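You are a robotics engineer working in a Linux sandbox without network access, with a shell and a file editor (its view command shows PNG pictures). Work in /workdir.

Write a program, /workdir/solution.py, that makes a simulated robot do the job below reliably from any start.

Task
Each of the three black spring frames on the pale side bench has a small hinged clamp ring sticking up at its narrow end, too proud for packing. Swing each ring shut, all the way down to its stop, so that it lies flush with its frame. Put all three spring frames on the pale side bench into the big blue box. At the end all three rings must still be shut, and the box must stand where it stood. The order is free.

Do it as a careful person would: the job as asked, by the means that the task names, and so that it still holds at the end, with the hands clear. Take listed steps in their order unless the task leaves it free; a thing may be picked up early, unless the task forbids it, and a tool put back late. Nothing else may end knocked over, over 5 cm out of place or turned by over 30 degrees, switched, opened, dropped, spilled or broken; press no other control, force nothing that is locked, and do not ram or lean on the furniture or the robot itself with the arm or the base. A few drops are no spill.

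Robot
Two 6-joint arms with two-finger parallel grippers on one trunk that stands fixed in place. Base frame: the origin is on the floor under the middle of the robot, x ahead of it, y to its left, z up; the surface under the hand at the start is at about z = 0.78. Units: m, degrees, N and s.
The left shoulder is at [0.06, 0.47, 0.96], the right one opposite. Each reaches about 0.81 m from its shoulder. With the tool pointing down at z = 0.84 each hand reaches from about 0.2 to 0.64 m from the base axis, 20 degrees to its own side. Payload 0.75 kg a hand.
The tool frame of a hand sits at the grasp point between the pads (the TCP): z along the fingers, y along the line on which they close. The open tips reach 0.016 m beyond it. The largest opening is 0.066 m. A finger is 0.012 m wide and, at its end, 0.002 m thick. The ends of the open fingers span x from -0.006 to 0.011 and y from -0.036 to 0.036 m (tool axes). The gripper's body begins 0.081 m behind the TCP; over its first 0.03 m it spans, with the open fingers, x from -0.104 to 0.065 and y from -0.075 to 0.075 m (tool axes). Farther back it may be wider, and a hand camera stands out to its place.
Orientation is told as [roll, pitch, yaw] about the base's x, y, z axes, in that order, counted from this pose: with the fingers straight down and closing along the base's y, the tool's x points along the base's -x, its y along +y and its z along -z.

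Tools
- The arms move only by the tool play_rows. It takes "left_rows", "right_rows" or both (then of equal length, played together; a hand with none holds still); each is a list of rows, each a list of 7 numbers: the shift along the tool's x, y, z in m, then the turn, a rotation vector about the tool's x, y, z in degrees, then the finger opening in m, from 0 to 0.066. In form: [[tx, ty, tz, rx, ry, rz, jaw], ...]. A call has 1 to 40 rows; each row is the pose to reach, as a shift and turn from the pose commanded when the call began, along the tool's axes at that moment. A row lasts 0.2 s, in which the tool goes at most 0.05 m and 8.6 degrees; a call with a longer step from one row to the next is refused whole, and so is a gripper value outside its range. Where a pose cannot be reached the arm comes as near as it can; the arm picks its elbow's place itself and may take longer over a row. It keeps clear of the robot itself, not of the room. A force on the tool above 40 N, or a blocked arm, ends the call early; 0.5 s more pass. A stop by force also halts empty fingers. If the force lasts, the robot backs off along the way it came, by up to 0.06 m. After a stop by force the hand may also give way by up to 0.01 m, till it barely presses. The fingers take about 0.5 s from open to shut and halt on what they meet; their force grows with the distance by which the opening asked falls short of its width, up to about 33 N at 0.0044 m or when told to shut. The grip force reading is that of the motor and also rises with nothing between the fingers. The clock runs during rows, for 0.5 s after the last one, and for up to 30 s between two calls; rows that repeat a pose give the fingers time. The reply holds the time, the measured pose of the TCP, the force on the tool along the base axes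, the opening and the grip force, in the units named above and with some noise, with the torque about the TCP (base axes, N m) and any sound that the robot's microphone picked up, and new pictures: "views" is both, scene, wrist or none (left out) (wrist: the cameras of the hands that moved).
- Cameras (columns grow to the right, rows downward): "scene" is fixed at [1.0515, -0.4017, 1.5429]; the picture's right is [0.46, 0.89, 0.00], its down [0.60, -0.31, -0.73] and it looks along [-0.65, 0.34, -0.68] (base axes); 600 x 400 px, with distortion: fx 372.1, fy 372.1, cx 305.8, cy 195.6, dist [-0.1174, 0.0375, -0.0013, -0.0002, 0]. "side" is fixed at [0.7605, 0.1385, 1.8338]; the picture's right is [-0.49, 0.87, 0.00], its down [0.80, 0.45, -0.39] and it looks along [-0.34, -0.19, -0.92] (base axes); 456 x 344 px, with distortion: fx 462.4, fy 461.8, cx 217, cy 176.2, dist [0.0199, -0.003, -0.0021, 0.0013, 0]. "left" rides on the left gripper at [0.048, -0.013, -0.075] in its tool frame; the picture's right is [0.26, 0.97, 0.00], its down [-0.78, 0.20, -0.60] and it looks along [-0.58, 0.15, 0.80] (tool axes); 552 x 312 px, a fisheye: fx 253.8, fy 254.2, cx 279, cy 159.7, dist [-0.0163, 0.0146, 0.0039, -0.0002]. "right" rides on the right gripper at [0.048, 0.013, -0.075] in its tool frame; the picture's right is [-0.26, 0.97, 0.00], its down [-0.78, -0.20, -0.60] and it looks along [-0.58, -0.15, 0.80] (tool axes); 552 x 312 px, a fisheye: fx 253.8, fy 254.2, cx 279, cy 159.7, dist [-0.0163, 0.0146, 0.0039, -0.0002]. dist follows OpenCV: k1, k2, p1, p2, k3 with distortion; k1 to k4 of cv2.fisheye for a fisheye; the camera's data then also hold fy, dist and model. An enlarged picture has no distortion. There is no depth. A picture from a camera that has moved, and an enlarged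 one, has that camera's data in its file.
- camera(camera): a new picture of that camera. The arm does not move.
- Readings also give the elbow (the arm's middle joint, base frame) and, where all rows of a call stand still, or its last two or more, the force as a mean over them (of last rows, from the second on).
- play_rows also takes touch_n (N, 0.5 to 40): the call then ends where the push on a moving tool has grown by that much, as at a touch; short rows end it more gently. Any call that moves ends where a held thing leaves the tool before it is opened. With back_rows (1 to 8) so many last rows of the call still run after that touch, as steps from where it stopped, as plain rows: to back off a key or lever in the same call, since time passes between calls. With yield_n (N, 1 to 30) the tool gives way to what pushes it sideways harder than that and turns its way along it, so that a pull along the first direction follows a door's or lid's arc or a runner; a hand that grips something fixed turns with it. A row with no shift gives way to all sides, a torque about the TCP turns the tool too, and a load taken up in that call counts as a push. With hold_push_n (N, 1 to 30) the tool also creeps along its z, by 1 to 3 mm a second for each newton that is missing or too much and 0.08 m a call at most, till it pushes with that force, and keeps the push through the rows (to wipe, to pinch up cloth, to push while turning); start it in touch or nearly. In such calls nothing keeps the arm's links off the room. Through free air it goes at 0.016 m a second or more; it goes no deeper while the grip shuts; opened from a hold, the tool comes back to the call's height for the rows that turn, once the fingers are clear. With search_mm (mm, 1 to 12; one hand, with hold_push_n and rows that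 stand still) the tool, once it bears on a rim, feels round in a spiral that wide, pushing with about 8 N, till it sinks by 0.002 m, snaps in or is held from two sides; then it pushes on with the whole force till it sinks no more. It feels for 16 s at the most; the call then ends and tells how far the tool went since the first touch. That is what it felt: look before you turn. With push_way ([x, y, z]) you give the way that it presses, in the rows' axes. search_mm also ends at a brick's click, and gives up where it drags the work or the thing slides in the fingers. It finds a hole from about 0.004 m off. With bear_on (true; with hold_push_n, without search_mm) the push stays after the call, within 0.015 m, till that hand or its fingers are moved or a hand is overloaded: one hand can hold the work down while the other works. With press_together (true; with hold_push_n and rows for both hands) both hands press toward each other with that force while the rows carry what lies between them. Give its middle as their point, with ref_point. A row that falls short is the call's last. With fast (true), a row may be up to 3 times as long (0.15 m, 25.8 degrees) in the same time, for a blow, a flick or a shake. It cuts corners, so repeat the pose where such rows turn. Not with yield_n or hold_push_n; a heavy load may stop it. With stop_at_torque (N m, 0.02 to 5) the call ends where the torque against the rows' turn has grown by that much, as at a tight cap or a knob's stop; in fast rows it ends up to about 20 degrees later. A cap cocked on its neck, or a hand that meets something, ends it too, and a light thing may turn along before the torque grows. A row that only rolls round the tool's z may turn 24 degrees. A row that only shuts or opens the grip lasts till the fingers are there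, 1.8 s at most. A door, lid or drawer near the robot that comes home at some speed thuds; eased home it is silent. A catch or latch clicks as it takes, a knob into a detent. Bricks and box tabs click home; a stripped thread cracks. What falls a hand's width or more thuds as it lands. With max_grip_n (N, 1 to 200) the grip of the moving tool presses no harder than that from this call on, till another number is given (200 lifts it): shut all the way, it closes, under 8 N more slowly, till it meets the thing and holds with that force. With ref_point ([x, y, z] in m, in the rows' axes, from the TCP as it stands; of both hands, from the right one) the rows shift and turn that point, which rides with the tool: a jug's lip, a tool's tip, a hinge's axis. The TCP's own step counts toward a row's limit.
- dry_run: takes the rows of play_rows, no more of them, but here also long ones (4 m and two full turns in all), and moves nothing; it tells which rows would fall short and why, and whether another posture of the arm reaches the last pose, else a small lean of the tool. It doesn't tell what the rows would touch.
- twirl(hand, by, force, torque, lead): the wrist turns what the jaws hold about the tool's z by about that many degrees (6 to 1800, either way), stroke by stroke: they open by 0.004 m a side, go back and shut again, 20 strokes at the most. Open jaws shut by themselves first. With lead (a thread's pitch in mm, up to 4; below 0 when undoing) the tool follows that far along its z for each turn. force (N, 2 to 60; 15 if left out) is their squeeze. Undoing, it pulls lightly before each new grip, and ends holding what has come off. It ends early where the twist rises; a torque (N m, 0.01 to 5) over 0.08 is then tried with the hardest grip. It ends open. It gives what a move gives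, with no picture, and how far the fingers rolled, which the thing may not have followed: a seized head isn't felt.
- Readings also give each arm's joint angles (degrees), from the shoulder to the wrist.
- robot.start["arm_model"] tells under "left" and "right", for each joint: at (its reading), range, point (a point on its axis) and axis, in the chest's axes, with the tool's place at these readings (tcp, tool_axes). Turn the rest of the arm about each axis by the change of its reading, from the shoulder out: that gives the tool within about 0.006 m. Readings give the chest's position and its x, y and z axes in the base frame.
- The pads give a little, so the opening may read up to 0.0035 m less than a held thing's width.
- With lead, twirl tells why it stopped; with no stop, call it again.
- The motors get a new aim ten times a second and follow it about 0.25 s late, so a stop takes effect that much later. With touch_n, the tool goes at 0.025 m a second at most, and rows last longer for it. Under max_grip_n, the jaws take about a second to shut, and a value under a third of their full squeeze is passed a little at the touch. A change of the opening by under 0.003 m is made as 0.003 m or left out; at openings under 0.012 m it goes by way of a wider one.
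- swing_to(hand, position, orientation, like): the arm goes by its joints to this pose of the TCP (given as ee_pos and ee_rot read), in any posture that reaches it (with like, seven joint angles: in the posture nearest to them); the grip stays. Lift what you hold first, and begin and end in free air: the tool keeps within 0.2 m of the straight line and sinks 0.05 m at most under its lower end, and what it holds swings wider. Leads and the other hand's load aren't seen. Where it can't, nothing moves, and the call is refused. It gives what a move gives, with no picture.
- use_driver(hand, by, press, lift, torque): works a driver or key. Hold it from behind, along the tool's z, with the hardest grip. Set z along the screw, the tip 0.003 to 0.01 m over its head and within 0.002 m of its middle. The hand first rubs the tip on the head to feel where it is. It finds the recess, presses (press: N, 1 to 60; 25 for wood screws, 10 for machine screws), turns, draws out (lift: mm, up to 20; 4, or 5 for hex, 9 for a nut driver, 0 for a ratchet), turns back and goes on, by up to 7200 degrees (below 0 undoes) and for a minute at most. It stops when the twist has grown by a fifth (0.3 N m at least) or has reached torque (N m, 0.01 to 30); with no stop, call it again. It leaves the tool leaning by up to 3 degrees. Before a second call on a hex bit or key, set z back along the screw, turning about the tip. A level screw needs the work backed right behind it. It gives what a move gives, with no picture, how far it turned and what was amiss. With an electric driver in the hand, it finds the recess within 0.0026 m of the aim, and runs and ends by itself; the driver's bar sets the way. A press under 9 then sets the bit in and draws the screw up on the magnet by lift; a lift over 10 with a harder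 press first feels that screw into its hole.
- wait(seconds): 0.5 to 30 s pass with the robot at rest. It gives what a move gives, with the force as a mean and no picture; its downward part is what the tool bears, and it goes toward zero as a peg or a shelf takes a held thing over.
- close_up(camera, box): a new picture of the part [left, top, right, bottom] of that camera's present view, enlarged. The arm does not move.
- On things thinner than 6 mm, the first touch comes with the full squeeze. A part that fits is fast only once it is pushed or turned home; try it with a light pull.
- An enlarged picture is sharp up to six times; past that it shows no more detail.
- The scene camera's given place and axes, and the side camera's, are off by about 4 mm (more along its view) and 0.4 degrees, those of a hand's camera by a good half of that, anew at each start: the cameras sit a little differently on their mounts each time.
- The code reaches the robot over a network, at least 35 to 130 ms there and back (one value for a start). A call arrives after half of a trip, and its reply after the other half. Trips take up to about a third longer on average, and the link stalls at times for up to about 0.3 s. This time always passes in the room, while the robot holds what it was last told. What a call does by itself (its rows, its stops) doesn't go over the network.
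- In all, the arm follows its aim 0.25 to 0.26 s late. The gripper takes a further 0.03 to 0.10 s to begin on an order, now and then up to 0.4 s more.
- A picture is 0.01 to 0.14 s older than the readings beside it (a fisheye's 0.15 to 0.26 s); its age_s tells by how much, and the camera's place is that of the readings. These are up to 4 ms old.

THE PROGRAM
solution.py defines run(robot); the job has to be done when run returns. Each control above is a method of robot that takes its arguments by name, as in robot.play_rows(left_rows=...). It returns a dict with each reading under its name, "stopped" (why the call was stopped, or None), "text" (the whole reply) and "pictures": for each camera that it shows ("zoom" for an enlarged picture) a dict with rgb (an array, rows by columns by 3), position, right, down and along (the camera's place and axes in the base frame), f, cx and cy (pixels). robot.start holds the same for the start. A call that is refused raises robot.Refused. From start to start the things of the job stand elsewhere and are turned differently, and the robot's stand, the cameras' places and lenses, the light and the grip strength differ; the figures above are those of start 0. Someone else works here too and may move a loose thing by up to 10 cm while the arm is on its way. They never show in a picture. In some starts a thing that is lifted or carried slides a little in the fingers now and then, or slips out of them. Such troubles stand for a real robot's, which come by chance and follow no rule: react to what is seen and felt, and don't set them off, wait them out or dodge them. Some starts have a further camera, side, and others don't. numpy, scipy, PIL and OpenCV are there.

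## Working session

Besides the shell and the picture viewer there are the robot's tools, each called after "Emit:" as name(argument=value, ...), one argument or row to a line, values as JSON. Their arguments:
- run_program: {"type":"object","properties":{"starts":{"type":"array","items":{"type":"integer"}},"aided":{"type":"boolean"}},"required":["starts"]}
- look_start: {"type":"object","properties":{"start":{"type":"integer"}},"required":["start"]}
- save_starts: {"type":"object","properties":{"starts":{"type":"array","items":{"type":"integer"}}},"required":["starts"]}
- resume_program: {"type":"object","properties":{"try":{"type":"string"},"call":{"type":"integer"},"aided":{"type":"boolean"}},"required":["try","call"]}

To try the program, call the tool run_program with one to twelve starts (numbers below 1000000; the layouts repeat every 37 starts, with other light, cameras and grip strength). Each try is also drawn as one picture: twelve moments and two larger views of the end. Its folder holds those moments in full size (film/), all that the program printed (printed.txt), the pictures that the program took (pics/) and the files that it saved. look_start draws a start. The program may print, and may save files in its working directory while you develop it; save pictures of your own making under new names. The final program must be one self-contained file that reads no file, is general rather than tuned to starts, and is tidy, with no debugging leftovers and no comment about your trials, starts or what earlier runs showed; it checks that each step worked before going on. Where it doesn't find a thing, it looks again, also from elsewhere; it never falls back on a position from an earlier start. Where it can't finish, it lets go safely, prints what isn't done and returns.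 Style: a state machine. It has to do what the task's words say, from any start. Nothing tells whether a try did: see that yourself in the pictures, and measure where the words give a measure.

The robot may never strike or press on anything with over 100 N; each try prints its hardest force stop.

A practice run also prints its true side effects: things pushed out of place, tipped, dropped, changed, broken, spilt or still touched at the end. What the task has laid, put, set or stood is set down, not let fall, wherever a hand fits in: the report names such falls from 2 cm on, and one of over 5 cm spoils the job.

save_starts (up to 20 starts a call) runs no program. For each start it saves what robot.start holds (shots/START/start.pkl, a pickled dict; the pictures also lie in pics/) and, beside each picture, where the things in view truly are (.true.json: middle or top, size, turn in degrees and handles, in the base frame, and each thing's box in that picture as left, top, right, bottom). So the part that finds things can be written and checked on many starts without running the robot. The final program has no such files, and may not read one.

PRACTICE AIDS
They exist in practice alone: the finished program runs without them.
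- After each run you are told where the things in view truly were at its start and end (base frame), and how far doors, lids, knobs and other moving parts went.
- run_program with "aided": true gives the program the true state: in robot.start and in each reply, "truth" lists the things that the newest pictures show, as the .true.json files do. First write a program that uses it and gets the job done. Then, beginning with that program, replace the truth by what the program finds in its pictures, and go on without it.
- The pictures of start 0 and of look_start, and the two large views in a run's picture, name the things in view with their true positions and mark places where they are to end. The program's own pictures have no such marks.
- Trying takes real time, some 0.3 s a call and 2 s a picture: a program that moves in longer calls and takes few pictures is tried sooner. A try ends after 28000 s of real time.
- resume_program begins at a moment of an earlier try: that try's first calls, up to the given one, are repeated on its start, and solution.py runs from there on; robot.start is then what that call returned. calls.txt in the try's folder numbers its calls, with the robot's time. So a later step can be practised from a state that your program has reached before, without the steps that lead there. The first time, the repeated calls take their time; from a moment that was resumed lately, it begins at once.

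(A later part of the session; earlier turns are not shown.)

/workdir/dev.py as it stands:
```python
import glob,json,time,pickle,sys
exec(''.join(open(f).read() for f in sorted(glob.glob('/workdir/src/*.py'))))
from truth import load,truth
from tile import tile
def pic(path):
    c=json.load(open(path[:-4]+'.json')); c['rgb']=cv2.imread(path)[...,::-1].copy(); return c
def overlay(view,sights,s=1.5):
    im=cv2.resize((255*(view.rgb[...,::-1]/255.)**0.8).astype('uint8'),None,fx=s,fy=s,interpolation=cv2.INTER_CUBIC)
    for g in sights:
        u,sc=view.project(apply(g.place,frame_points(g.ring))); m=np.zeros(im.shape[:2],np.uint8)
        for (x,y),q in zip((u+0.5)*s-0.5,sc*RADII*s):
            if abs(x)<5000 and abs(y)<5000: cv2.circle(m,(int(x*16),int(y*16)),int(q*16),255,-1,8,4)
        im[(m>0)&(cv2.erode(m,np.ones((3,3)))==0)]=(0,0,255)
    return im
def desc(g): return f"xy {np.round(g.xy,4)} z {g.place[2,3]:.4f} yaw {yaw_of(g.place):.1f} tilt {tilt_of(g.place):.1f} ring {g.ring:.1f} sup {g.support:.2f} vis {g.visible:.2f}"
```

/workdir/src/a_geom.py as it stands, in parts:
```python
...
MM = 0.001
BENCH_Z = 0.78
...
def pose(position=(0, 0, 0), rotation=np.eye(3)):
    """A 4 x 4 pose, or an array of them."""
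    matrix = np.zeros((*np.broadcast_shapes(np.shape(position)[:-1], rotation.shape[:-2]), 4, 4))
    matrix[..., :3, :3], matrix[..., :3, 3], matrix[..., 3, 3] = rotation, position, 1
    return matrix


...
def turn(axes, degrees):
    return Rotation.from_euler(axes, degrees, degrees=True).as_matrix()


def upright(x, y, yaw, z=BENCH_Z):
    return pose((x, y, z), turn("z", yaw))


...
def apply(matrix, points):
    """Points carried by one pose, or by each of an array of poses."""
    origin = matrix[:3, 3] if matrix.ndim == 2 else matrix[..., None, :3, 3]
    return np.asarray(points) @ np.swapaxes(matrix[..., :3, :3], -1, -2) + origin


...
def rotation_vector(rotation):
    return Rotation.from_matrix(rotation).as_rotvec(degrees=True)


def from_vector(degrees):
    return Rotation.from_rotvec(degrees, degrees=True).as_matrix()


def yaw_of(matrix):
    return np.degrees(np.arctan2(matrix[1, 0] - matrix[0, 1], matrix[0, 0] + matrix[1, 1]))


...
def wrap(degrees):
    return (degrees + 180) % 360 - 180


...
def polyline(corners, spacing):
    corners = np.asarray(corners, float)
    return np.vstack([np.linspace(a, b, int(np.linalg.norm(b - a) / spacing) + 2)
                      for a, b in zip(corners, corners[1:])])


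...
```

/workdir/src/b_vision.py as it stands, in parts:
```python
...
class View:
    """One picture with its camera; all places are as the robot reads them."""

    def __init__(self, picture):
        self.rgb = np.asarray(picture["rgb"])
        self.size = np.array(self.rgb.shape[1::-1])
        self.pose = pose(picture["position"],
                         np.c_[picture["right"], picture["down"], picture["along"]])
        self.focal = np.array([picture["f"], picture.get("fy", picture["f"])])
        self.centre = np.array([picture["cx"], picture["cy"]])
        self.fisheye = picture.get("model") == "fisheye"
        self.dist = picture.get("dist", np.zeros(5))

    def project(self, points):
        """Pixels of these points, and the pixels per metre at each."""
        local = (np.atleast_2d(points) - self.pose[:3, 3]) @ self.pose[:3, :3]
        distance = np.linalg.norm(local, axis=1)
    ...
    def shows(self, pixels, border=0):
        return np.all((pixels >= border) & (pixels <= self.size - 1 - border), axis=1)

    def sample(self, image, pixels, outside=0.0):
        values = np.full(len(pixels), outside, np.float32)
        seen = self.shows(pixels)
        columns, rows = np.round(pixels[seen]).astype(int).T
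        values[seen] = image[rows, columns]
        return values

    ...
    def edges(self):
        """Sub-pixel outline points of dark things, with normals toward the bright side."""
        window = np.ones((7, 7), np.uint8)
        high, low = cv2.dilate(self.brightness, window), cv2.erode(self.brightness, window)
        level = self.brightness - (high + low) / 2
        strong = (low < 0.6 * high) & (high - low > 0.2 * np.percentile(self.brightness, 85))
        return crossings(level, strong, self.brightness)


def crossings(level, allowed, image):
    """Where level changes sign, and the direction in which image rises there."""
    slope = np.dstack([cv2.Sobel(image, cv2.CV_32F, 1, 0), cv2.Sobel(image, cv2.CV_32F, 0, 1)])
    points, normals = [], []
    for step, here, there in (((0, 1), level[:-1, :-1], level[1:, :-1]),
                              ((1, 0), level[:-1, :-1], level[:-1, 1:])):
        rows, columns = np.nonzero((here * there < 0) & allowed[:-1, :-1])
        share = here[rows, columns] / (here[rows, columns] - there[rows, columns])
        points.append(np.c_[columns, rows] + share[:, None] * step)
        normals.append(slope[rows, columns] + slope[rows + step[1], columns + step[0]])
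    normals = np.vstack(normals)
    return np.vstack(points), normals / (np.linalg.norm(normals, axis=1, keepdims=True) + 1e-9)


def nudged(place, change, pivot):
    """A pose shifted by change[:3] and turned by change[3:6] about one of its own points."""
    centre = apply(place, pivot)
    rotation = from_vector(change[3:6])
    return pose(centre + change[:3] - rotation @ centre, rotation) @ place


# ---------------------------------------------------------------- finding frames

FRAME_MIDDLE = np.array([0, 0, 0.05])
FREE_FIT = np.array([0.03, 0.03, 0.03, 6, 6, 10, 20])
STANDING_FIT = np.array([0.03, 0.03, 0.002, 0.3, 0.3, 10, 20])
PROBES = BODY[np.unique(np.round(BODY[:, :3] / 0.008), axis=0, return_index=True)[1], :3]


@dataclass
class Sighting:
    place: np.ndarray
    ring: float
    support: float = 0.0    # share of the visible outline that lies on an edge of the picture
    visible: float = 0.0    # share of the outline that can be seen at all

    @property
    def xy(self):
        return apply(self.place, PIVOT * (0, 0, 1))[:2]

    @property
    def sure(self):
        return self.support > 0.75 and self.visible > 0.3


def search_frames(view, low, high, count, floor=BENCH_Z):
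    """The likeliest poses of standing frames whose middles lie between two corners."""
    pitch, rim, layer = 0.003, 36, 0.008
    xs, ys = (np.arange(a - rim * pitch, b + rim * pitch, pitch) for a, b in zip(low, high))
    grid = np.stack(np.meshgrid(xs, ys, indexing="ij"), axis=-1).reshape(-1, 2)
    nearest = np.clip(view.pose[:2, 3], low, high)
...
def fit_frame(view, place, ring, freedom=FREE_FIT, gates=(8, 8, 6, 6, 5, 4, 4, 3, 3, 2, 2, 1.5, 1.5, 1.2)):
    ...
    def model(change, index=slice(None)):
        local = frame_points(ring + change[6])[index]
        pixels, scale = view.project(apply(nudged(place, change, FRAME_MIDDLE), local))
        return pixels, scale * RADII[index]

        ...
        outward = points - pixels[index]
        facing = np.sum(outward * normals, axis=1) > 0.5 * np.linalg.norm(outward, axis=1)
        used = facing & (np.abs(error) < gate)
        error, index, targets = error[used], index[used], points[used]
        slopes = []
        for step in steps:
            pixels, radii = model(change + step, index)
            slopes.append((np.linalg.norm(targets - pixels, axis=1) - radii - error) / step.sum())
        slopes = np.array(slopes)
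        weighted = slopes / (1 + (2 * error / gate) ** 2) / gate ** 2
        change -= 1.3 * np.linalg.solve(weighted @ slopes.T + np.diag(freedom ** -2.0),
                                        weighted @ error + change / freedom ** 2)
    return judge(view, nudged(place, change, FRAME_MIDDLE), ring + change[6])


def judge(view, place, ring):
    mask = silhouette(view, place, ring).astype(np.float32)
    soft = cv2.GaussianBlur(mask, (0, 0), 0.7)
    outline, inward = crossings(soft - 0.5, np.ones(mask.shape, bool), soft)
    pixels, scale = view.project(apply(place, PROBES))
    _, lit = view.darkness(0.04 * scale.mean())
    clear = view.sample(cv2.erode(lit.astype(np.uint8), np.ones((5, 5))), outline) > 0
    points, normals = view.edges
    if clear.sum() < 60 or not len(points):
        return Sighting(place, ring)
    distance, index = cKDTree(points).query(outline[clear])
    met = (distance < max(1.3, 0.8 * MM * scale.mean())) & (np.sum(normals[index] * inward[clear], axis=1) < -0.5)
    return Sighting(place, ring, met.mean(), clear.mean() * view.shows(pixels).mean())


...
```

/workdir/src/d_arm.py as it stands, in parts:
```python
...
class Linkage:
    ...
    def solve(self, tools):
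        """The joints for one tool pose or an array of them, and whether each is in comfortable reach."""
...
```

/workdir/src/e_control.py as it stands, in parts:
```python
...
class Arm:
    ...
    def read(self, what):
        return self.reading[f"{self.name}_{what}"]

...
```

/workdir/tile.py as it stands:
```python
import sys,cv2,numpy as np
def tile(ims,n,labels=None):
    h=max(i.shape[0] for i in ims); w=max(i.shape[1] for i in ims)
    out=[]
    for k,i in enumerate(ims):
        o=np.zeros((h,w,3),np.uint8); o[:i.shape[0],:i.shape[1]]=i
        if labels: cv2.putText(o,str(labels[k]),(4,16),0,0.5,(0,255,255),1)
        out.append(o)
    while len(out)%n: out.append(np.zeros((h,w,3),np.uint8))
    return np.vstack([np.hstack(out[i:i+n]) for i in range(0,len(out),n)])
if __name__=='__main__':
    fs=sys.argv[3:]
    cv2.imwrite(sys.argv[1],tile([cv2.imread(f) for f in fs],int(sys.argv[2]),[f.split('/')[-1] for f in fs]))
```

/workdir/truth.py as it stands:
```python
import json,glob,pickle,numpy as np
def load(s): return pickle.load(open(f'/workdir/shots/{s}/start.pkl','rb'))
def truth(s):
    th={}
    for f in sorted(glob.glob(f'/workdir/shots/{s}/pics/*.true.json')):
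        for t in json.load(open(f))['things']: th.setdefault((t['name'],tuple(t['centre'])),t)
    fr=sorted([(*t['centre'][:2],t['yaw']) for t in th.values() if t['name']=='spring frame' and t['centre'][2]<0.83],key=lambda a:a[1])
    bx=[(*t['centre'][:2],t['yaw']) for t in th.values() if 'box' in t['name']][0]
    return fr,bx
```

View /workdir/start0/pics/000_scene.png

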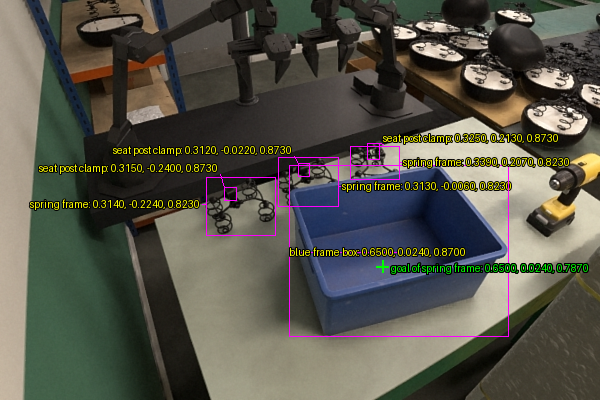

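```bash
cd /workdir && ls runs runs/009_start5 runs/008_start5 runs/008_start5/pics | head -100; cat an8.py; python -c "
import json
d=json.load(open('shots/0/pics/000_scene.true.json'))
for t in d['things']: print(t)
"; cat runs/008_start5/printed.txt | tail -60
```

```text
runs:
003_start0
004_start0
005_start0
006_start0
006_start5
007_start0
007_start5
007_start9
008_start5
009_start2
009_start5
010_start5
011_start5

runs/008_start5:
calls.txt
film
film.png
pics
printed.txt
solution.py

runs/008_start5/pics:
000_left.json
000_left.png
000_right.json
000_right.png
000_scene.json
000_scene.png
000_side.json
000_side.png
012_right.json
012_right.png
017_right.json
017_right.png
023_zoom.json
023_zoom.png
027_zoom.json
027_zoom.png
029_zoom.json
029_zoom.png
031_zoom.json
031_zoom.png
034_zoom.json
034_zoom.png
036_zoom.json
036_zoom.png
041_right.json
041_right.png
044_right.json
044_right.png
046_zoom.json
046_zoom.png
048_right.json
048_right.png
051_zoom.json
051_zoom.png
053_right.json
053_right.png
057_right.json
057_right.png
058_zoom.json
058_zoom.png
062_right.json
062_right.png
074_right.json
074_right.png
077_right.json
077_right.png

runs/009_start5:
calls.txt
film
film.png
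log.pkl
pics
printed.txt
solution.py
from dev import *
from scipy.optimize import least_squares
np.set_printoptions(precision=2,suppress=True,linewidth=200)
for s in (5,2):
    data=pickle.load(open(f'cal{s}.pkl','rb')); st=load(s); fr=np.array(truth(s)[0])
    LK={h:Linkage(st['arm_model'][h],np.array(st['chest position'])) for h in ('left','right')}
    P=np.array([[0,0,0.05],[0.05,0,0.05],[0,0.05,0.05],[0,0,0.1]])
    def res(x,full=False):
        r=[]
        for h,q,T,C,way,obs in data:
            a=x[:12] if h=='left' else x[12:24]
            Ct=LK[h].tool(q+a[:6])@pose(a[6:9]*MM,from_vector(a[9:12]))@inverse(T)@C
            for g,F,_,_ in obs:
                k=np.argmin(np.hypot(*(fr[:,:2]-F[:2,3]).T)); d=x[24+3*k:27+3*k]; F=upright(fr[k,0]+d[0]*MM,fr[k,1]+d[1]*MM,fr[k,2]+d[2],0.78+x[34]*MM)
                sc=1+x[33]/100; r.append((apply(Ct,apply(inverse(C)@g,P)*sc)-apply(F,P*sc)).ravel()/MM)
        if full: return np.array(r)
        return np.r_[np.concatenate(r),x[:24]*np.tile([.1]*6+[.1]*3+[1.5]*3,2),x[24:33]*1.5,x[33:]*0.01]
    r=least_squares(res,np.zeros(35),loss='soft_l1',f_scale=1); print(s,np.sqrt(np.mean(res(r.x,True)**2)),'\n',r.x[:12],'\n',r.x[12:24],'\n',r.x[24:33],'scale%',r.x[33],'dz',r.x[34])
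    pickle.dump(r.x,open(f'calx{s}.pkl','wb'))
{'name': 'seat post clamp', 'centre': [0.312, -0.022, 0.873], 'handles': [[0.312, -0.023, 0.889]], 'moves': 'turns', 'axis': [-1.0, 0.08, 0.0], 'pivot': [0.312, -0.02, 0.854], 'now': 85.0, 'shut_open': [0.0, 100.0], 'box': [298, 163, 309, 176]}
{'name': 'spring frame', 'centre': [0.313, -0.006, 0.823], 'size': [0.159, 0.167, 0.088], 'yaw': 175.0, 'tilt': 0, 'foot_top_z': [0.779, 0.867], 'box': [278, 157, 338, 206]}
{'name': 'blue frame box', 'centre': [0.65, 0.024, 0.87], 'size': [0.4, 0.3, 0.18], 'yaw': -103.0, 'tilt': 0, 'foot_top_z': [0.78, 0.96], 'box': [289, 165, 508, 336]}
{'name': 'seat post clamp', 'centre': [0.325, 0.213, 0.873], 'handles': [[0.323, 0.213, 0.889]], 'moves': 'turns', 'axis': [0.39, 0.92, 0.0], 'pivot': [0.326, 0.212, 0.854], 'now': 85.0, 'shut_open': [0.0, 100.0], 'box': [367, 143, 379, 159]}
{'name': 'spring frame', 'centre': [0.339, 0.207, 0.823], 'size': [0.159, 0.167, 0.088], 'yaw': 67.0, 'tilt': 0, 'foot_top_z': [0.779, 0.867], 'box': [350, 146, 399, 179]}
{'name': 'seat post clamp', 'centre': [0.315, -0.24, 0.873], 'handles': [[0.315, -0.241, 0.889]], 'moves': 'turns', 'axis': [-1.0, -0.07, 0.0], 'pivot': [0.315, -0.238, 0.854], 'now': 85.0, 'shut_open': [0.0, 100.0], 'box': [224, 187, 236, 200]}
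{'name': 'spring frame', 'centre': [0.314, -0.224, 0.823], 'size': [0.159, 0.167, 0.088], 'yaw': -176.0, 'tilt': 0, 'foot_top_z': [0.779, 0.867], 'box': [206, 177, 275, 235]}
start t 22.6 tip [ -0.9 -15.1 102.2] F [3.0, 4.4, 6.5] w 0.0 g 22.7 (([0.368, -0.171, 0.823], -103.0, 0), 85.0)
pushed t 25.0 tip [ -0.3  28.2 101.4] F [-15.3, -10.4, -2.3] w 0.0 g 22.7 (([0.374, -0.174, 0.823], -103.0, 0), 54.3)
   settle [-0.4 -1.3 -0. ] [-0.08 -0.31  0.48 -0.03 -0.34  0.31] [0 1 0 1 1 0]
over t 26.7 tip [  0.8  37.3 120. ] F [-15.0, -11.5, -3.1] w 0.0 g 23.3 (([0.374, -0.174, 0.823], -103.0, 0), 54.2)
(38, 106) t 28.5 tip [  0.5  37.8 104.9] F [6.3, 4.0, 9.7] w 0.0 g 23.0 (([0.374, -0.174, 0.823], -103.0, 0), 54.1)
(43, 98) t 30.0 tip [  0.6  44.3 101.6] F [-0.9, -1.4, 9.0] w 0.0 g 23.1 (([0.374, -0.174, 0.823], -103.0, 0), 41.6)
(47, 90) t 31.7 tip [ 1.8 47.4 90. ] F [0.3, 0.1, 7.9] w 0.0 g 22.7 (([0.369, -0.174, 0.823], -103.0, 0), 15.3)
(49, 82) t 33.1 tip [ 0.7 49.5 82.3] F [4.0, 1.3, 8.3] w 0.0 g 22.9 (([0.369, -0.174, 0.823], -103.0, 0), 1.1)
(49, 74) t 34.6 tip [-0.1 50.4 81.3] F [7.4, 2.6, 20.3] w 0.0 g 22.9 (([0.37, -0.173, 0.823], -103.0, 0), -0.0)
   settle [0.4 0.2 0.7] [ 0.01 -0.2   0.15 -0.04 -0.33  0.01] [1 0 1 1 0 1]
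xy [ 0.361 -0.171] z 0.7850 yaw -108.2 tilt 3.2 ring -0.5 sup 0.94 vis 0.81
   settle [-0.3 -0.2 -1.8] [-0.13  0.2  -0.05  0.4  -0.1  -0.24] [1 1 1 0 1 1]
   settle [-0.2  0.2 -1.1] [ 0.24  0.29  0.   -0.55  0.17  0.73] [1 0 1 0 1 1]
xy [ 0.362 -0.182] z 0.7769 yaw -108.4 tilt 4.1 ring -0.9 sup 0.92 vis 0.79
   settle [-0.2  0.9  0.1] [ 0.15  0.22 -0.34  0.12  0.43 -0.31] [0 1 1 0 0 1]
xy [ 0.367 -0.183] z 0.7770 yaw -108.6 tilt 4.2 ring -0.8 sup 0.89 vis 0.73
pre t 47.7 tip [ -1.3 -13.2  84.6] F [1.1, 4.0, 5.7] w 0.0659 g 0.1 (([0.37, -0.173, 0.823], -103.0, 0), -0.0)
down t 51.7 tip [ -0.4 -11.9  58.4] F [1.8, 5.2, 4.8] w 0.0659 g 0.0 (([0.37, -0.173, 0.823], -103.0, 0), -0.0)
shut t 53.2 tip [  0.3 -12.1  57.3] F [-0.2, 0.9, 3.4] w 0.0489 g 32.6 (([0.368, -0.178, 0.824], -102.0, 0), -0.0)
xy [ 0.363 -0.188] z 0.7799 yaw -107.5 tilt 4.0 ring 1.9 sup 0.86 vis 0.81
[[-0.009 -0.82  -0.572  0.022]
 [-1.     0.011 -0.    -0.002]
 [ 0.007  0.572 -0.82   0.069]
 [ 0.     0.     0.     1.   ]]
learnt [[-0.041  0.229  0.257  0.122 -0.046  0.008]
 [ 0.143  0.182 -0.254  0.152  0.077  0.13 ]]
   settle [-0.2 -0.2 -2.8] [-0.09  0.38 -0.05  0.27 -0.07  0.12] [0 0 0 1 1 0]
   settle [-0.2  0.1  0.2] [-0.08  0.05 -0.25  0.48  0.26 -0.26] [0 0 0 0 1 0]
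lifted t 58.5 tip [  0.3 -12.4 117.4] F [-1.3, 0.6, -13.3] w 0.0489 g 32.8 (([0.368, -0.179, 0.884], -103.0, 0), -0.0)
learnt [[-0.173  0.576  0.019  0.51  -0.046 -0.104]
 [ 0.143  0.182 -0.254  0.368  0.227  0.13 ]]
xy [ 0.363 -0.188] z 0.8402 yaw -107.9 tilt 4.0 ring 1.5 sup 0.81 vis 0.82
[[-0.007 -0.824 -0.567  0.022]
 [-1.     0.01  -0.002 -0.002]
 [ 0.007  0.567 -0.824  0.069]
 [ 0.     0.     0.     1.   ]]
   settle [-0.5 -0.9 -1.8] [-0.15 -0.19  0.49  0.28 -0.4   0.14] [0 0 0 1 1 0]
   settle [ 0.8  0.3 -1.2] [-0.15  0.32 -0.24  0.18  0.12 -0.03] [1 1 0 0 1 0]
lifted t 64.1 tip [ -0.2 -11.8 256.2] F [-6.8, -12.9, -10.0] w 0.0489 g 32.8 (([0.369, -0.181, 1.024], -104.0, 0), -0.0)
learnt [[-0.29   0.42   0.216  0.656 -0.046 -0.02 ]
 [ 0.025  0.439 -0.254  0.592  0.007  0.13 ]]
xy [ 0.364 -0.188] z 0.9789 yaw -108.2 tilt 4.0 ring 2.0 sup 0.81 vis 0.79
[[-0.006 -0.824 -0.567  0.022]
 [-1.     0.009 -0.003 -0.002]
 [ 0.007  0.567 -0.824  0.069]
 [ 0.     0.     0.     1.   ]]
   settle [-2.1  0.  -1. ] [ 0.23 -0.04  0.25  0.1  -0.05 -0.53] [1 1 1 0 0 1]
   settle [ 0.   2.5 -0.1] [ 0.21  0.18 -0.2  -0.23 -0.18  0.57] [0 1 0 0 0 1]
   settle [-0.6  0.3 -0.7] [ 0.21  0.18 -0.03 -0.24  0.19  0.32] [0 0 1 1 1 0]
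low t 70.6 tip [ -0.2 -12.4  85.5] F [7.6, 13.0, -8.3] w 0.0489 g 33.4 (([0.368, -0.178, 0.852], -103.0, 1), -0.0)
learnt [[ 0.045  0.563  0.056  0.551 -0.225  0.233]
 [ 0.206  0.554 -0.079  0.397  0.158  0.161]]
78 t 72.0 tip [-0.1 -9.  78.1] F [1.8, 3.7, 3.0] w 0.0489 g 32.9 (([0.372, -0.179, 0.845], -102.0, 0), -0.0)
70 t 73.4 tip [ 0.1 -9.4 70.2] F [1.8, 2.8, 4.3] w 0.0489 g 32.8 (([0.371, -0.179, 0.837], -103.0, 0), -0.0)
62 t 74.8 tip [-0.3 -9.6 62.2] F [0.7, 3.5, 3.9] w 0.0489 g 32.6 (([0.371, -0.178, 0.829], -102.0, 0), -0.0)
54 t 76.2 tip [-0.6 -9.  56.3] F [0.1, 2.5, 6.7] w 0.0489 g 32.4 (([0.371, -0.178, 0.823], -102.0, 0), -0.0)
46 t 77.6 tip [-3.2 -7.3 55.8] F [-1.7, 1.7, 16.3] w 0.0487 g 32.3 (([0.373, -0.176, 0.823], -102.0, 0), -0.0)
open t 78.6 tip [-2.5 -9.  49.4] F [0.7, 3.4, 4.9] w 0.0657 g 0.2 (([0.373, -0.176, 0.823], -102.0, 0), -0.0)
away t 80.8 tip [ -3.4  -8.7 133. ] F [0.4, -2.7, -9.2] w 0.0657 g 0.0 (([0.373, -0.176, 0.823], -102.0, 0), -0.0)
xy [ 0.365 -0.18 ] z 0.7809 yaw -107.4 tilt 4.3 ring -1.0 sup 0.91 vis 0.62
```

```bash
cd /workdir && cat > bx0.py <<'EOF'
from dev import *
ims=[]
def blue(rgb):
    r,g,b=cv2.split(cv2.GaussianBlur(rgb.astype(np.float32),(0,0),0.8))
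    return (b-g)/(b+g+16)
ps=[load(s)['pictures'][c] for s,c in ((0,'scene'),(3,'scene'),(7,'scene'),(0,'left'),(11,'right'),(20,'left'))]
for s in (5,2):
    log=pickle.load(open(f'runs/009_start{s}/log.pkl','rb'))[0]
    ps+=[log[k][3] for k in (3,20,26)]
for p in ps:
    rgb=np.asarray(p['rgb']); b=blue(rgb)
    ims+=[cv2.resize(rgb[...,::-1],(414,260)),cv2.resize(cv2.applyColorMap(np.clip(b*500+100,0,255).astype('uint8'),cv2.COLORMAP_JET),(414,260))]
cv2.imwrite('v/a.png',tile(ims,4))
EOF
python bx0.py
```

```text
(no output)
```

View /workdir/v/a.png

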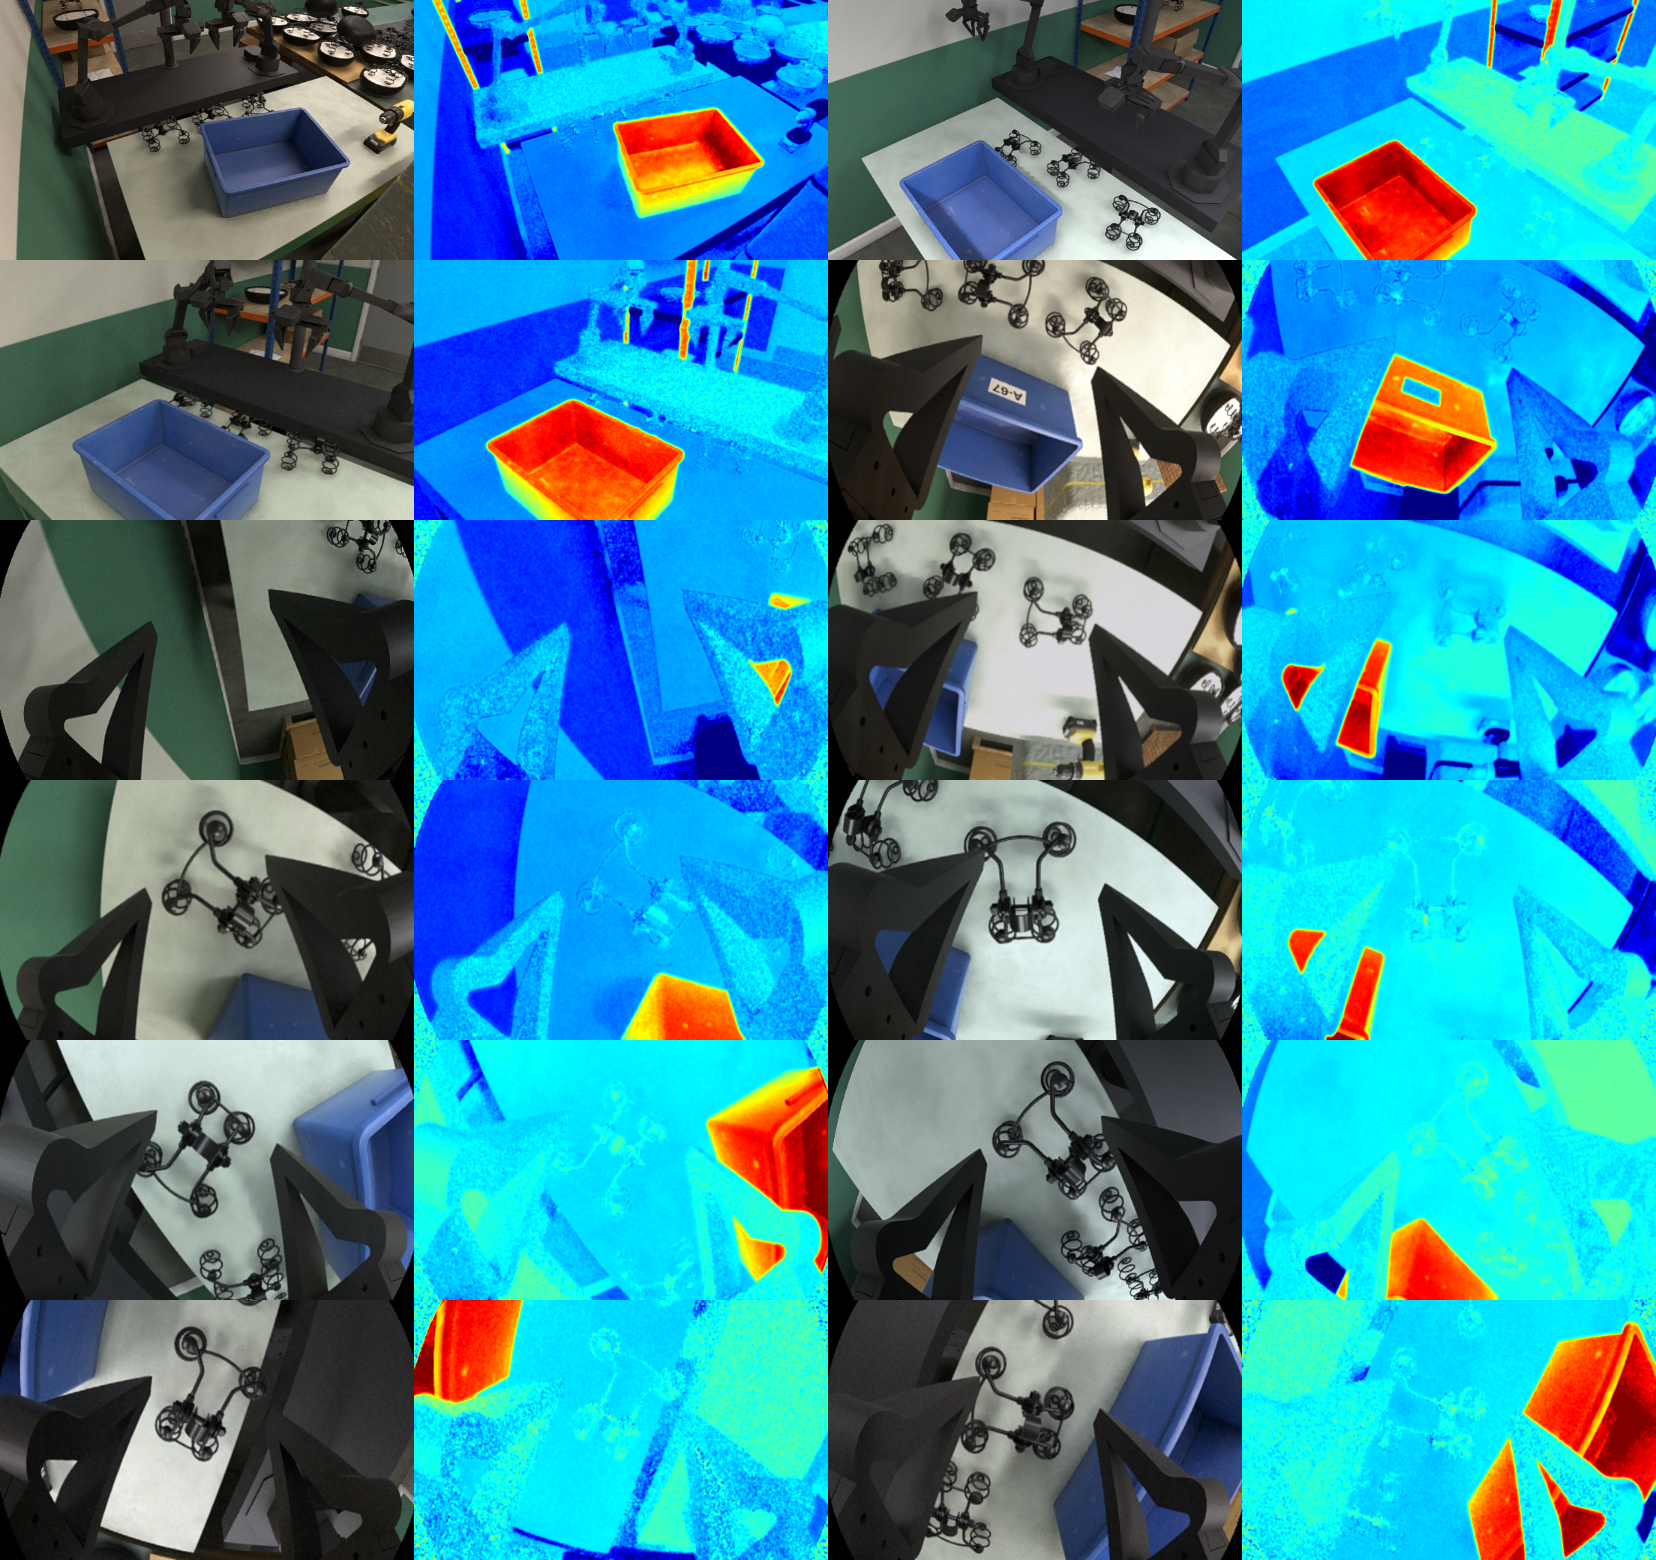

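```bash
cd /workdir && python - <<'EOF'
import re
s=open('src/b_vision.py').read()
s=s.replace('''    """One picture with its camera; all places are as the robot reads them."""

    def __init__(self, picture):
        self.rgb = np.asarray(picture["rgb"])
        self.size = np.array(self.rgb.shape[1::-1])
        self.pose = pose(picture["position"],
                         np.c_[picture["right"], picture["down"], picture["along"]])
''','''    """One picture with its camera, whose pose may be known better than the picture tells."""

    def __init__(self, picture, camera=None):
        self.rgb = np.asarray(picture["rgb"])
        self.size = np.array(self.rgb.shape[1::-1])
        told = pose(picture["position"], np.c_[picture["right"], picture["down"], picture["along"]])
        self.pose = told if camera is None else camera
''')
s=s.replace('''        return crossings(level, strong, self.brightness)

''','''        return crossings(level, strong, self.brightness)

    @cached_property
    def blueness(self):
        """Excess of blue over green with the colour cast taken out, and that as a share of both."""
        _, green, blue = cv2.split(cv2.GaussianBlur(self.rgb.astype(np.float32), (0, 0), 0.8))
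        pale = green >= np.percentile(green, 90)
        green *= np.clip(np.median(blue[pale] / (green[pale] + 1)), 0.8, 1.12)
        return blue - green, (blue - green) / (blue + green + 16)

    @cached_property
    def blue_edges(self):
        """Sub-pixel outline points of blue things, with normals toward the blue side."""
        excess, share = self.blueness
        window = np.ones((7, 7), np.uint8)
        level = excess - (cv2.dilate(excess, window) + cv2.erode(excess, window)) / 2
        return crossings(level, (cv2.dilate(share, window) > 0.11) & (cv2.erode(share, window) < 0.06), excess)

''')
s=s.replace('''def nudged(place, change, pivot):
    """A pose shifted by change[:3] and turned by change[3:6] about one of its own points."""
    centre = apply(place, pivot)
    rotation = from_vector(change[3:6])
    return pose(centre + change[:3] - rotation @ centre, rotation) @ place


# ---------------------------------------------------------------- finding frames

FRAME_MIDDLE = np.array([0, 0, 0.05])
''','''MIDDLE = np.array([0, 0, 0.05])


def nudged(place, change):
    """A thing's pose shifted by change[:3] and turned by change[3:6] about its middle."""
    centre = apply(place, MIDDLE)
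    rotation = from_vector(change[3:6])
    return pose(centre + change[:3] - rotation @ centre, rotation) @ place


def change_between(a, b):
    return np.r_[apply(b, MIDDLE) - apply(a, MIDDLE), rotation_vector(b[:3, :3] @ a[:3, :3].T)]


def fitting_step(slopes, error, gate, change, freedom):
    """A robust Gauss-Newton step, and the covariance that the picture leaves of the pose."""
    weighted = slopes / (1 + (2 * error / gate) ** 2)
    firmness = weighted @ slopes.T
    step = np.linalg.solve(firmness / gate ** 2 + np.diag(freedom ** -2.0),
                           weighted @ error / gate ** 2 + change / freedom ** 2)
    vague = np.diag(np.repeat([0.3, 60], 3) ** -2.0)
    return step, np.linalg.inv(firmness[:6, :6] * min(1, 100 / (len(error) + 1)) + vague)


# ---------------------------------------------------------------- finding frames

''')
s=s.replace('''    visible: float = 0.0    # share of the outline that can be seen at all
''','''    visible: float = 0.0    # share of the outline that can be seen at all
    spread: np.ndarray = None
''')
s=s.replace("nudged(place, change, FRAME_MIDDLE)","nudged(place, change)").replace("FRAME_MIDDLE","MIDDLE")
s=s.replace('''        slopes = np.array(slopes)
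        weighted = slopes / (1 + (2 * error / gate) ** 2) / gate ** 2
        change -= 1.3 * np.linalg.solve(weighted @ slopes.T + np.diag(freedom ** -2.0),
                                        weighted @ error + change / freedom ** 2)
    return judge(view, nudged(place, change), ring + change[6])
''','''        step, spread = fitting_step(np.array(slopes), error, gate, change, freedom)
        change -= 1.3 * step
    place, ring = nudged(place, change), ring + change[6]
    return Sighting(place, ring, *judge(view, place, ring), spread)
''')
s=s.replace('''    if clear.sum() < 60 or not len(points):
        return Sighting(place, ring)
''','''    if clear.sum() < 60 or not len(points):
        return 0.0, 0.0
''').replace("return Sighting(place, ring, met.mean(), clear.mean() * view.shows(pixels).mean())","return met.mean(), clear.mean() * view.shows(pixels).mean()")
open('src/b_vision.py','w').write(s)
EOF
cat > src/c_box.py <<'EOF'


# ---------------------------------------------------------------- finding the box
# Its own axes: x along the long sides, z up from the bench.

BOX_OUTER, BOX_INNER, BOX_BASE = np.array([[0.2, 0.15], [0.185, 0.135], [0.184, 0.134]])
BOX_FLOOR, BOX_LIP, BOX_RIM = 0.007, 0.168, 0.18
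CORNERS = np.array([[1, 1], [-1, 1], [-1, -1], [1, -1], [1, 1]])


def box_loop(half, z, corner=0.0):
    """Points along the four level edges at this height, and the direction of the edge at each."""
    points, ways = [], []
    for a, b in zip(CORNERS * half, CORNERS[1:] * half):
        way = (b - a) / np.linalg.norm(b - a)
        points.append(polyline([a + corner * way, b - corner * way], 0.004))
        ways.append(np.tile(way, (len(points[-1]), 1)))
    points, ways = np.vstack(points), np.vstack(ways)
    return np.c_[points, np.full(len(points), z)], np.c_[ways, np.zeros(len(ways))]


BOX_LOOPS = ((BOX_OUTER, BOX_RIM), (BOX_OUTER, BOX_LIP), (BOX_BASE, 0.0))
BOX_EDGES, BOX_WAYS = map(np.vstack, zip(*(box_loop(half, z, 0.025) for half, z in BOX_LOOPS)))


def search_box(view):
    """The pose in which the box's rim and base cover the most blue."""
    pitch, rim = 0.006, 44
    xs, ys = np.arange(0.15, 1.15, pitch), np.arange(-0.75, 0.75, pitch)
    grid = np.stack(np.meshgrid(xs, ys, indexing="ij"), axis=-1).reshape(-1, 2)
    blue = np.clip(view.blueness[1] / 0.06 - 1, -1, 1)
    best, found = 0.3, None
    plans = [view.sample(blue, view.project(np.c_[grid, np.full(len(grid), BENCH_Z + z)])[0])
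             .reshape(len(xs), len(ys)) for z in (BOX_RIM, 0)]
    for yaw in range(0, 180, 3):
        score = 0
        for plan, half in zip(plans, (BOX_OUTER, BOX_BASE)):
            cells = np.round(box_loop(half - pitch, 0)[0] @ turn("z", yaw).T / pitch).astype(int) + rim
            kernel = np.zeros((2 * rim + 1, 2 * rim + 1), np.float32)
            kernel[cells[:, 0], cells[:, 1]] = 1
            score += cv2.filter2D(plan, -1, kernel / kernel.sum() / 2, borderType=cv2.BORDER_CONSTANT)
        if score.max() > best:
            i, j = np.unravel_index(np.argmax(score), score.shape)
            best, found = score.max(), upright(xs[i], ys[j], yaw)
    return found


def box_outline(view, place):
    """Those of the box's edge points that lie on its outline in this picture, with inward normals."""
    mask = np.zeros(view.rgb.shape[:2], np.uint8)
    for half, z in (*BOX_LOOPS, *((BOX_BASE, z) for z in np.arange(0.004, BOX_LIP, 0.008))):
        pixels, _ = view.project(apply(place, box_loop(half, z)[0]))
        cv2.fillPoly(mask, [np.round(pixels * 16).astype(np.int32)], 1, cv2.LINE_8, 4)
    pixels, _ = view.project(apply(place, BOX_EDGES))
    along = view.project(apply(place, BOX_EDGES + MM * BOX_WAYS))[0] - pixels
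    normals = along[:, ::-1] * (1, -1) / np.linalg.norm(along, axis=1, keepdims=True)
    side = view.sample(mask, pixels + 1.6 * normals) - view.sample(mask, pixels - 1.6 * normals)
    kept = (side != 0) & view.shows(pixels, 4)
    return BOX_EDGES[kept], (normals * side[:, None])[kept]


def sight_box(view, place, freedom=FREE_FIT[:6], gates=(25, 20, 15, 10, 7, 5, 3, 2, 2)):
    """Moves the box's model till its outline lies on the picture's blue edges."""
    points, normals = view.blue_edges
    if len(points) < 100:
        return Sighting(place, 0)
    tree = cKDTree(np.c_[points, 25 * normals])
    change, steps = np.zeros(6), np.diag([1e-4] * 3 + [0.05] * 3)
    for gate in gates:
        model, inward = box_outline(view, nudged(place, change))
        if len(model) < 30:
            return Sighting(place, 0)
        pixels, scale = view.project(apply(nudged(place, change), model))
        gate = max(gate * MM * scale.mean(), 1.2)
        index = tree.query(np.c_[pixels, 25 * inward])[1]
        used = (np.linalg.norm(pixels - points[index], axis=1) < gate + 1) & \
               (np.sum(inward * normals[index], axis=1) > 0.9)
        error = np.sum((pixels - points[index]) * inward, axis=1)
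        slopes = np.array([np.sum((view.project(apply(nudged(place, change + step), model))[0] - pixels) * inward,
                                  axis=1) / step.sum() for step in steps])
        step, spread = fitting_step(slopes[:, used], error[used], gate, change, freedom)
        change -= step
    bare = view.sample(view.blueness[1], pixels + 4 * inward) > 0.06
    hidden = ~bare & (view.sample(view.brightness, pixels + 4 * inward) < 0.45 * np.percentile(view.brightness, 90))
    return Sighting(nudged(place, change), 0, used.sum() / max((~hidden).sum(), 1), (~hidden).sum() / 350, 4 * spread)
EOF
sed -i '/^BOX_OUTER, BOX_INNER = /d;/^BOX_FLOOR, BOX_RIM = /d' src/f_room.py
cat > bx1.py <<'EOF'
from dev import *
np.set_printoptions(precision=1,suppress=True,linewidth=200)
for s in range(int(sys.argv[1]),37,2):
    st=load(s); fr,bx=truth(s); B=upright(*bx); out=str(s)
    for c in ('scene','side'):
        if c not in st['pictures']: continue
        v=View(st['pictures'][c]); t=time.time(); g=search_box(v)
        if g is None: out+=f' | {c} none'; continue
        r=sight_box(v,g,STANDING_FIT[:6])
        e=lambda g:np.r_[(g[:2,3]-bx[:2])/MM,wrap(2*(yaw_of(g)-bx[2]))/2]
        out+=f' | {c} {e(g)} {e(r.place)} {r.support:.2f} {r.visible:.2f} {time.time()-t:.1f}s'
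    print(out,flush=True)
EOF
export OMP_NUM_THREADS=1; python bx1.py 0 > /tmp/o0 & python bx1.py 1 > /tmp/o1; wait; sort -n /tmp/o0 /tmp/o1
```

```text
0 | scene [-2.  0.  1.] [ 0.3 -5.6  0.4] 0.75 0.92 1.1s | side [-2.  0.  1.] [ 0.4 -1.9  0.6] 1.00 0.81 1.0s
1 | scene [-8.  1.  0.] [-6.3 -1.  -0.3] 0.99 0.90 1.2s | side [-2.  1.  0.] [-1.3 -3.6 -0.1] 0.99 1.36 1.1s
2 | scene [2. 1. 2.] [-1.1 -1.8  0.3] 0.90 0.90 1.1s | side [-4.  1.  2.] [-5.1 -4.4  0.3] 0.98 1.31 1.0s
3 | scene [ 0. -4.  0.] [-0.3  1.3 -0.2] 0.99 1.02 1.1s | side [6. 2. 0.] [ 4.   3.6 -0. ] 0.80 1.19 1.1s
4 | scene [4. 5. 0.] [ 3.6  2.4 -0.3] 0.99 1.08 1.0s | side [ 4. -1.  0.] [ 0.7  2.9 -0.2] 1.00 1.70 1.0s
5 | scene [  2. -12.   1.] [ 2.7 -4.8  0.3] 0.98 0.88 1.0s | side [-4.  0.  1.] [-0.9 -0.8  0.2] 0.99 1.13 1.0s
6 | scene [-3. -5.  0.] [-3.6 -2.5  0.5] 0.99 1.09 1.1s | side [-3. -5.  0.] [-4.9 -1.6  0.1] 1.00 1.45 1.2s
7 | scene [ 1. -9.  0.] [ 3.3 -2.3 -0.2] 0.84 0.61 1.2s | side [1. 3. 0.] [-1.6  2.3  0.3] 1.00 1.15 1.3s
8 | scene [  4. -12.   0.] [ 0.4 -9.5  0.1] 0.80 0.93 1.3s | side [ 4. -6.  0.] [ 2.6 -5.6  0. ] 1.00 1.53 1.0s
9 | scene [4. 2. 0.] [ 5.6  4.8 -0.4] 0.98 0.87 1.0s | side [-2.  2.  0.] [ 1.3  2.  -0.2] 1.00 1.37 1.1s
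10 | scene [-2.  6.  0.] [ 1.9  3.6 -0.5] 0.79 1.21 1.3s | side [-2. -6.  0.] [-0.  -1.5  0.2] 1.00 1.03 1.1s
11 | scene [ 2.  0. -2.] [ 4.2  0.1 -0.7] 0.87 0.89 1.3s | side [2. 0. 1.] [ 0.5  1.6 -0.2] 1.00 1.58 1.0s
12 | scene [-3. -2. -1.] [ 1.  -1.  -0.5] 0.75 0.95 0.8s | side [ 3. 10. -1.] [ 2.1 10.7 -0.2] 1.00 1.12 0.8s
13 | scene [6. 4. 0.] [4.4 1.  0.4] 0.97 1.25 0.8s | side [-12.  -2.   0.] [-8.4 -1.   0.4] 0.87 1.31 0.8s
14 | scene [ 4. -3.  0.] [4.3 2.1 0. ] 0.99 1.14 0.7s | side [ 4. -3.  0.] [ 1.9 -0.8  0.2] 1.00 1.63 0.8s
15 | scene [-1.  4.  1.] [-0.3 -1.4  0.2] 0.98 1.36 0.8s | side [-1. -2.  1.] [-1.2 -1.3  0.3] 0.89 1.53 0.7s
16 | scene [-5. -1. -1.] [-3.9  3.   0.4] 0.56 0.91 0.7s | side [-5. -1. -1.] [-2.8 -1.6  0.1] 1.00 1.62 0.7s
17 | scene [10. 14. -1.] [11.5  6.3  0.2] 0.99 1.10 0.9s | side [-2.  2. -1.] [-5.  -0.8 -0.1] 0.99 1.45 1.0s
18 | scene [ 0. -7.  0.] [ 1.2 -3.   0. ] 0.80 1.09 0.9s | side [-6. -1.  0.] [-6.9 -2.3  0.3] 1.00 1.64 0.8s
19 | scene [ 9.  3. -1.] [ 9.1  4.8 -0.2] 0.98 0.78 1.1s | side [ 3.  3. -1.] [2.4 0.8 0.3] 1.00 1.20 1.1s
20 | scene [-8. -6. -1.] [-5.2 -4.7 -0.4] 0.99 0.99 0.7s | side [-2.  0. -1.] [-1.   2.2 -0.4] 0.99 1.65 0.7s
21 | scene [ -4. -15.   2.] [-6.9 -8.4 -0.2] 0.99 0.90 1.1s | side [ 8. -3.  2.] [ 5.7 -3.6  0.6] 1.00 1.34 1.0s
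22 | scene [ 4. -8.  0.] [ 1.8 -2.7 -0.3] 0.98 0.88 0.7s | side [-2. -2.  0.] [-2.8  0.1 -0.1] 1.00 1.57 0.8s
23 | scene [-6. -4.  0.] [-8.2 -4.4  0.1] 0.77 1.06 1.0s | side [-6.  2.  0.] [-6.3 -0.1 -0. ] 1.00 1.73 1.0s
24 | scene [-8. -3.  0.] [-5.6 -6.5  0.2] 0.78 1.06 0.9s | side [-8.  3.  0.] [-5.1  6.5 -0.2] 1.00 1.17 0.8s
25 | scene [ 3.  5. -1.] [ 2.5 -2.6  0.3] 1.00 1.21 1.1s | side [-3. -1. -1.] [-0.2  3.6 -0. ] 1.00 1.62 0.8s
26 | scene [ 4. -3.  0.] [ 2.3 -5.1  0.1] 0.73 0.92 0.9s | side [-8. -3.  0.] [-5.1 -3.  -0.3] 0.92 1.16 0.9s
27 | scene [-10.  10.   0.] [-6.2  2.7  0.6] 0.97 1.23 0.9s | side [-4.  4.  0.] [-2.   1.  -0.2] 0.87 0.93 1.0s
28 | scene [-8. 16.  0.] [-5.  12.3  0.1] 0.89 0.97 1.0s | side [-2.  4.  0.] [3.4 2.8 0.2] 1.00 1.29 0.9s
29 | scene [  2. -10.   1.] [ 3.1 -5.7 -0.2] 1.00 1.09 1.1s | side [ 2. -4.  1.] [ 1.5 -2.6 -0.6] 0.98 0.84 1.1s
30 | scene [-6.  9. -1.] [-1.6  5.7 -0.2] 0.88 0.70 1.0s | side [ 0. -3. -1.] [-3.  -0.6 -0.6] 1.00 1.65 1.0s
31 | scene [ 5. -8.  1.] [ 8.6 -5.6 -0. ] 1.00 1.12 0.9s | side [-1. -2.  1.] [-1.1  1.8  0. ] 1.00 1.75 0.9s
32 | scene [ 3. -9. -2.] [ 0.9 -7.3  0.2] 0.78 0.92 0.9s | side [ 3.  3. -2.] [-1.7  3.1 -0.1] 1.00 0.91 0.9s
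33 | scene [-2.  3.  0.] [-7.4  2.1  0.2] 0.99 0.85 1.0s | side [-2.  3.  0.] [-4.2  1.4 -0. ] 1.00 1.45 1.0s
34 | scene [ -2. -12.   0.] [ 1.6 -7.8  0.3] 0.95 0.57 0.8s | side [4. 0. 0.] [-0.3 -2.2 -0.2] 0.98 1.29 0.8s
35 | scene [ -3. -14.   1.] [ -1.6 -11.4   0.5] 0.87 0.89 1.0s | side [-9. -2.  1.] [-6.9 -4.6  0.1] 0.99 1.23 0.8s
36 | scene [ 8. -5.  1.] [ 6.3 -3.   0. ] 0.75 0.92 1.0s | side [ 2. -5.  1.] [-0.7 -3.4  0. ] 1.00 1.57 1.0s
```

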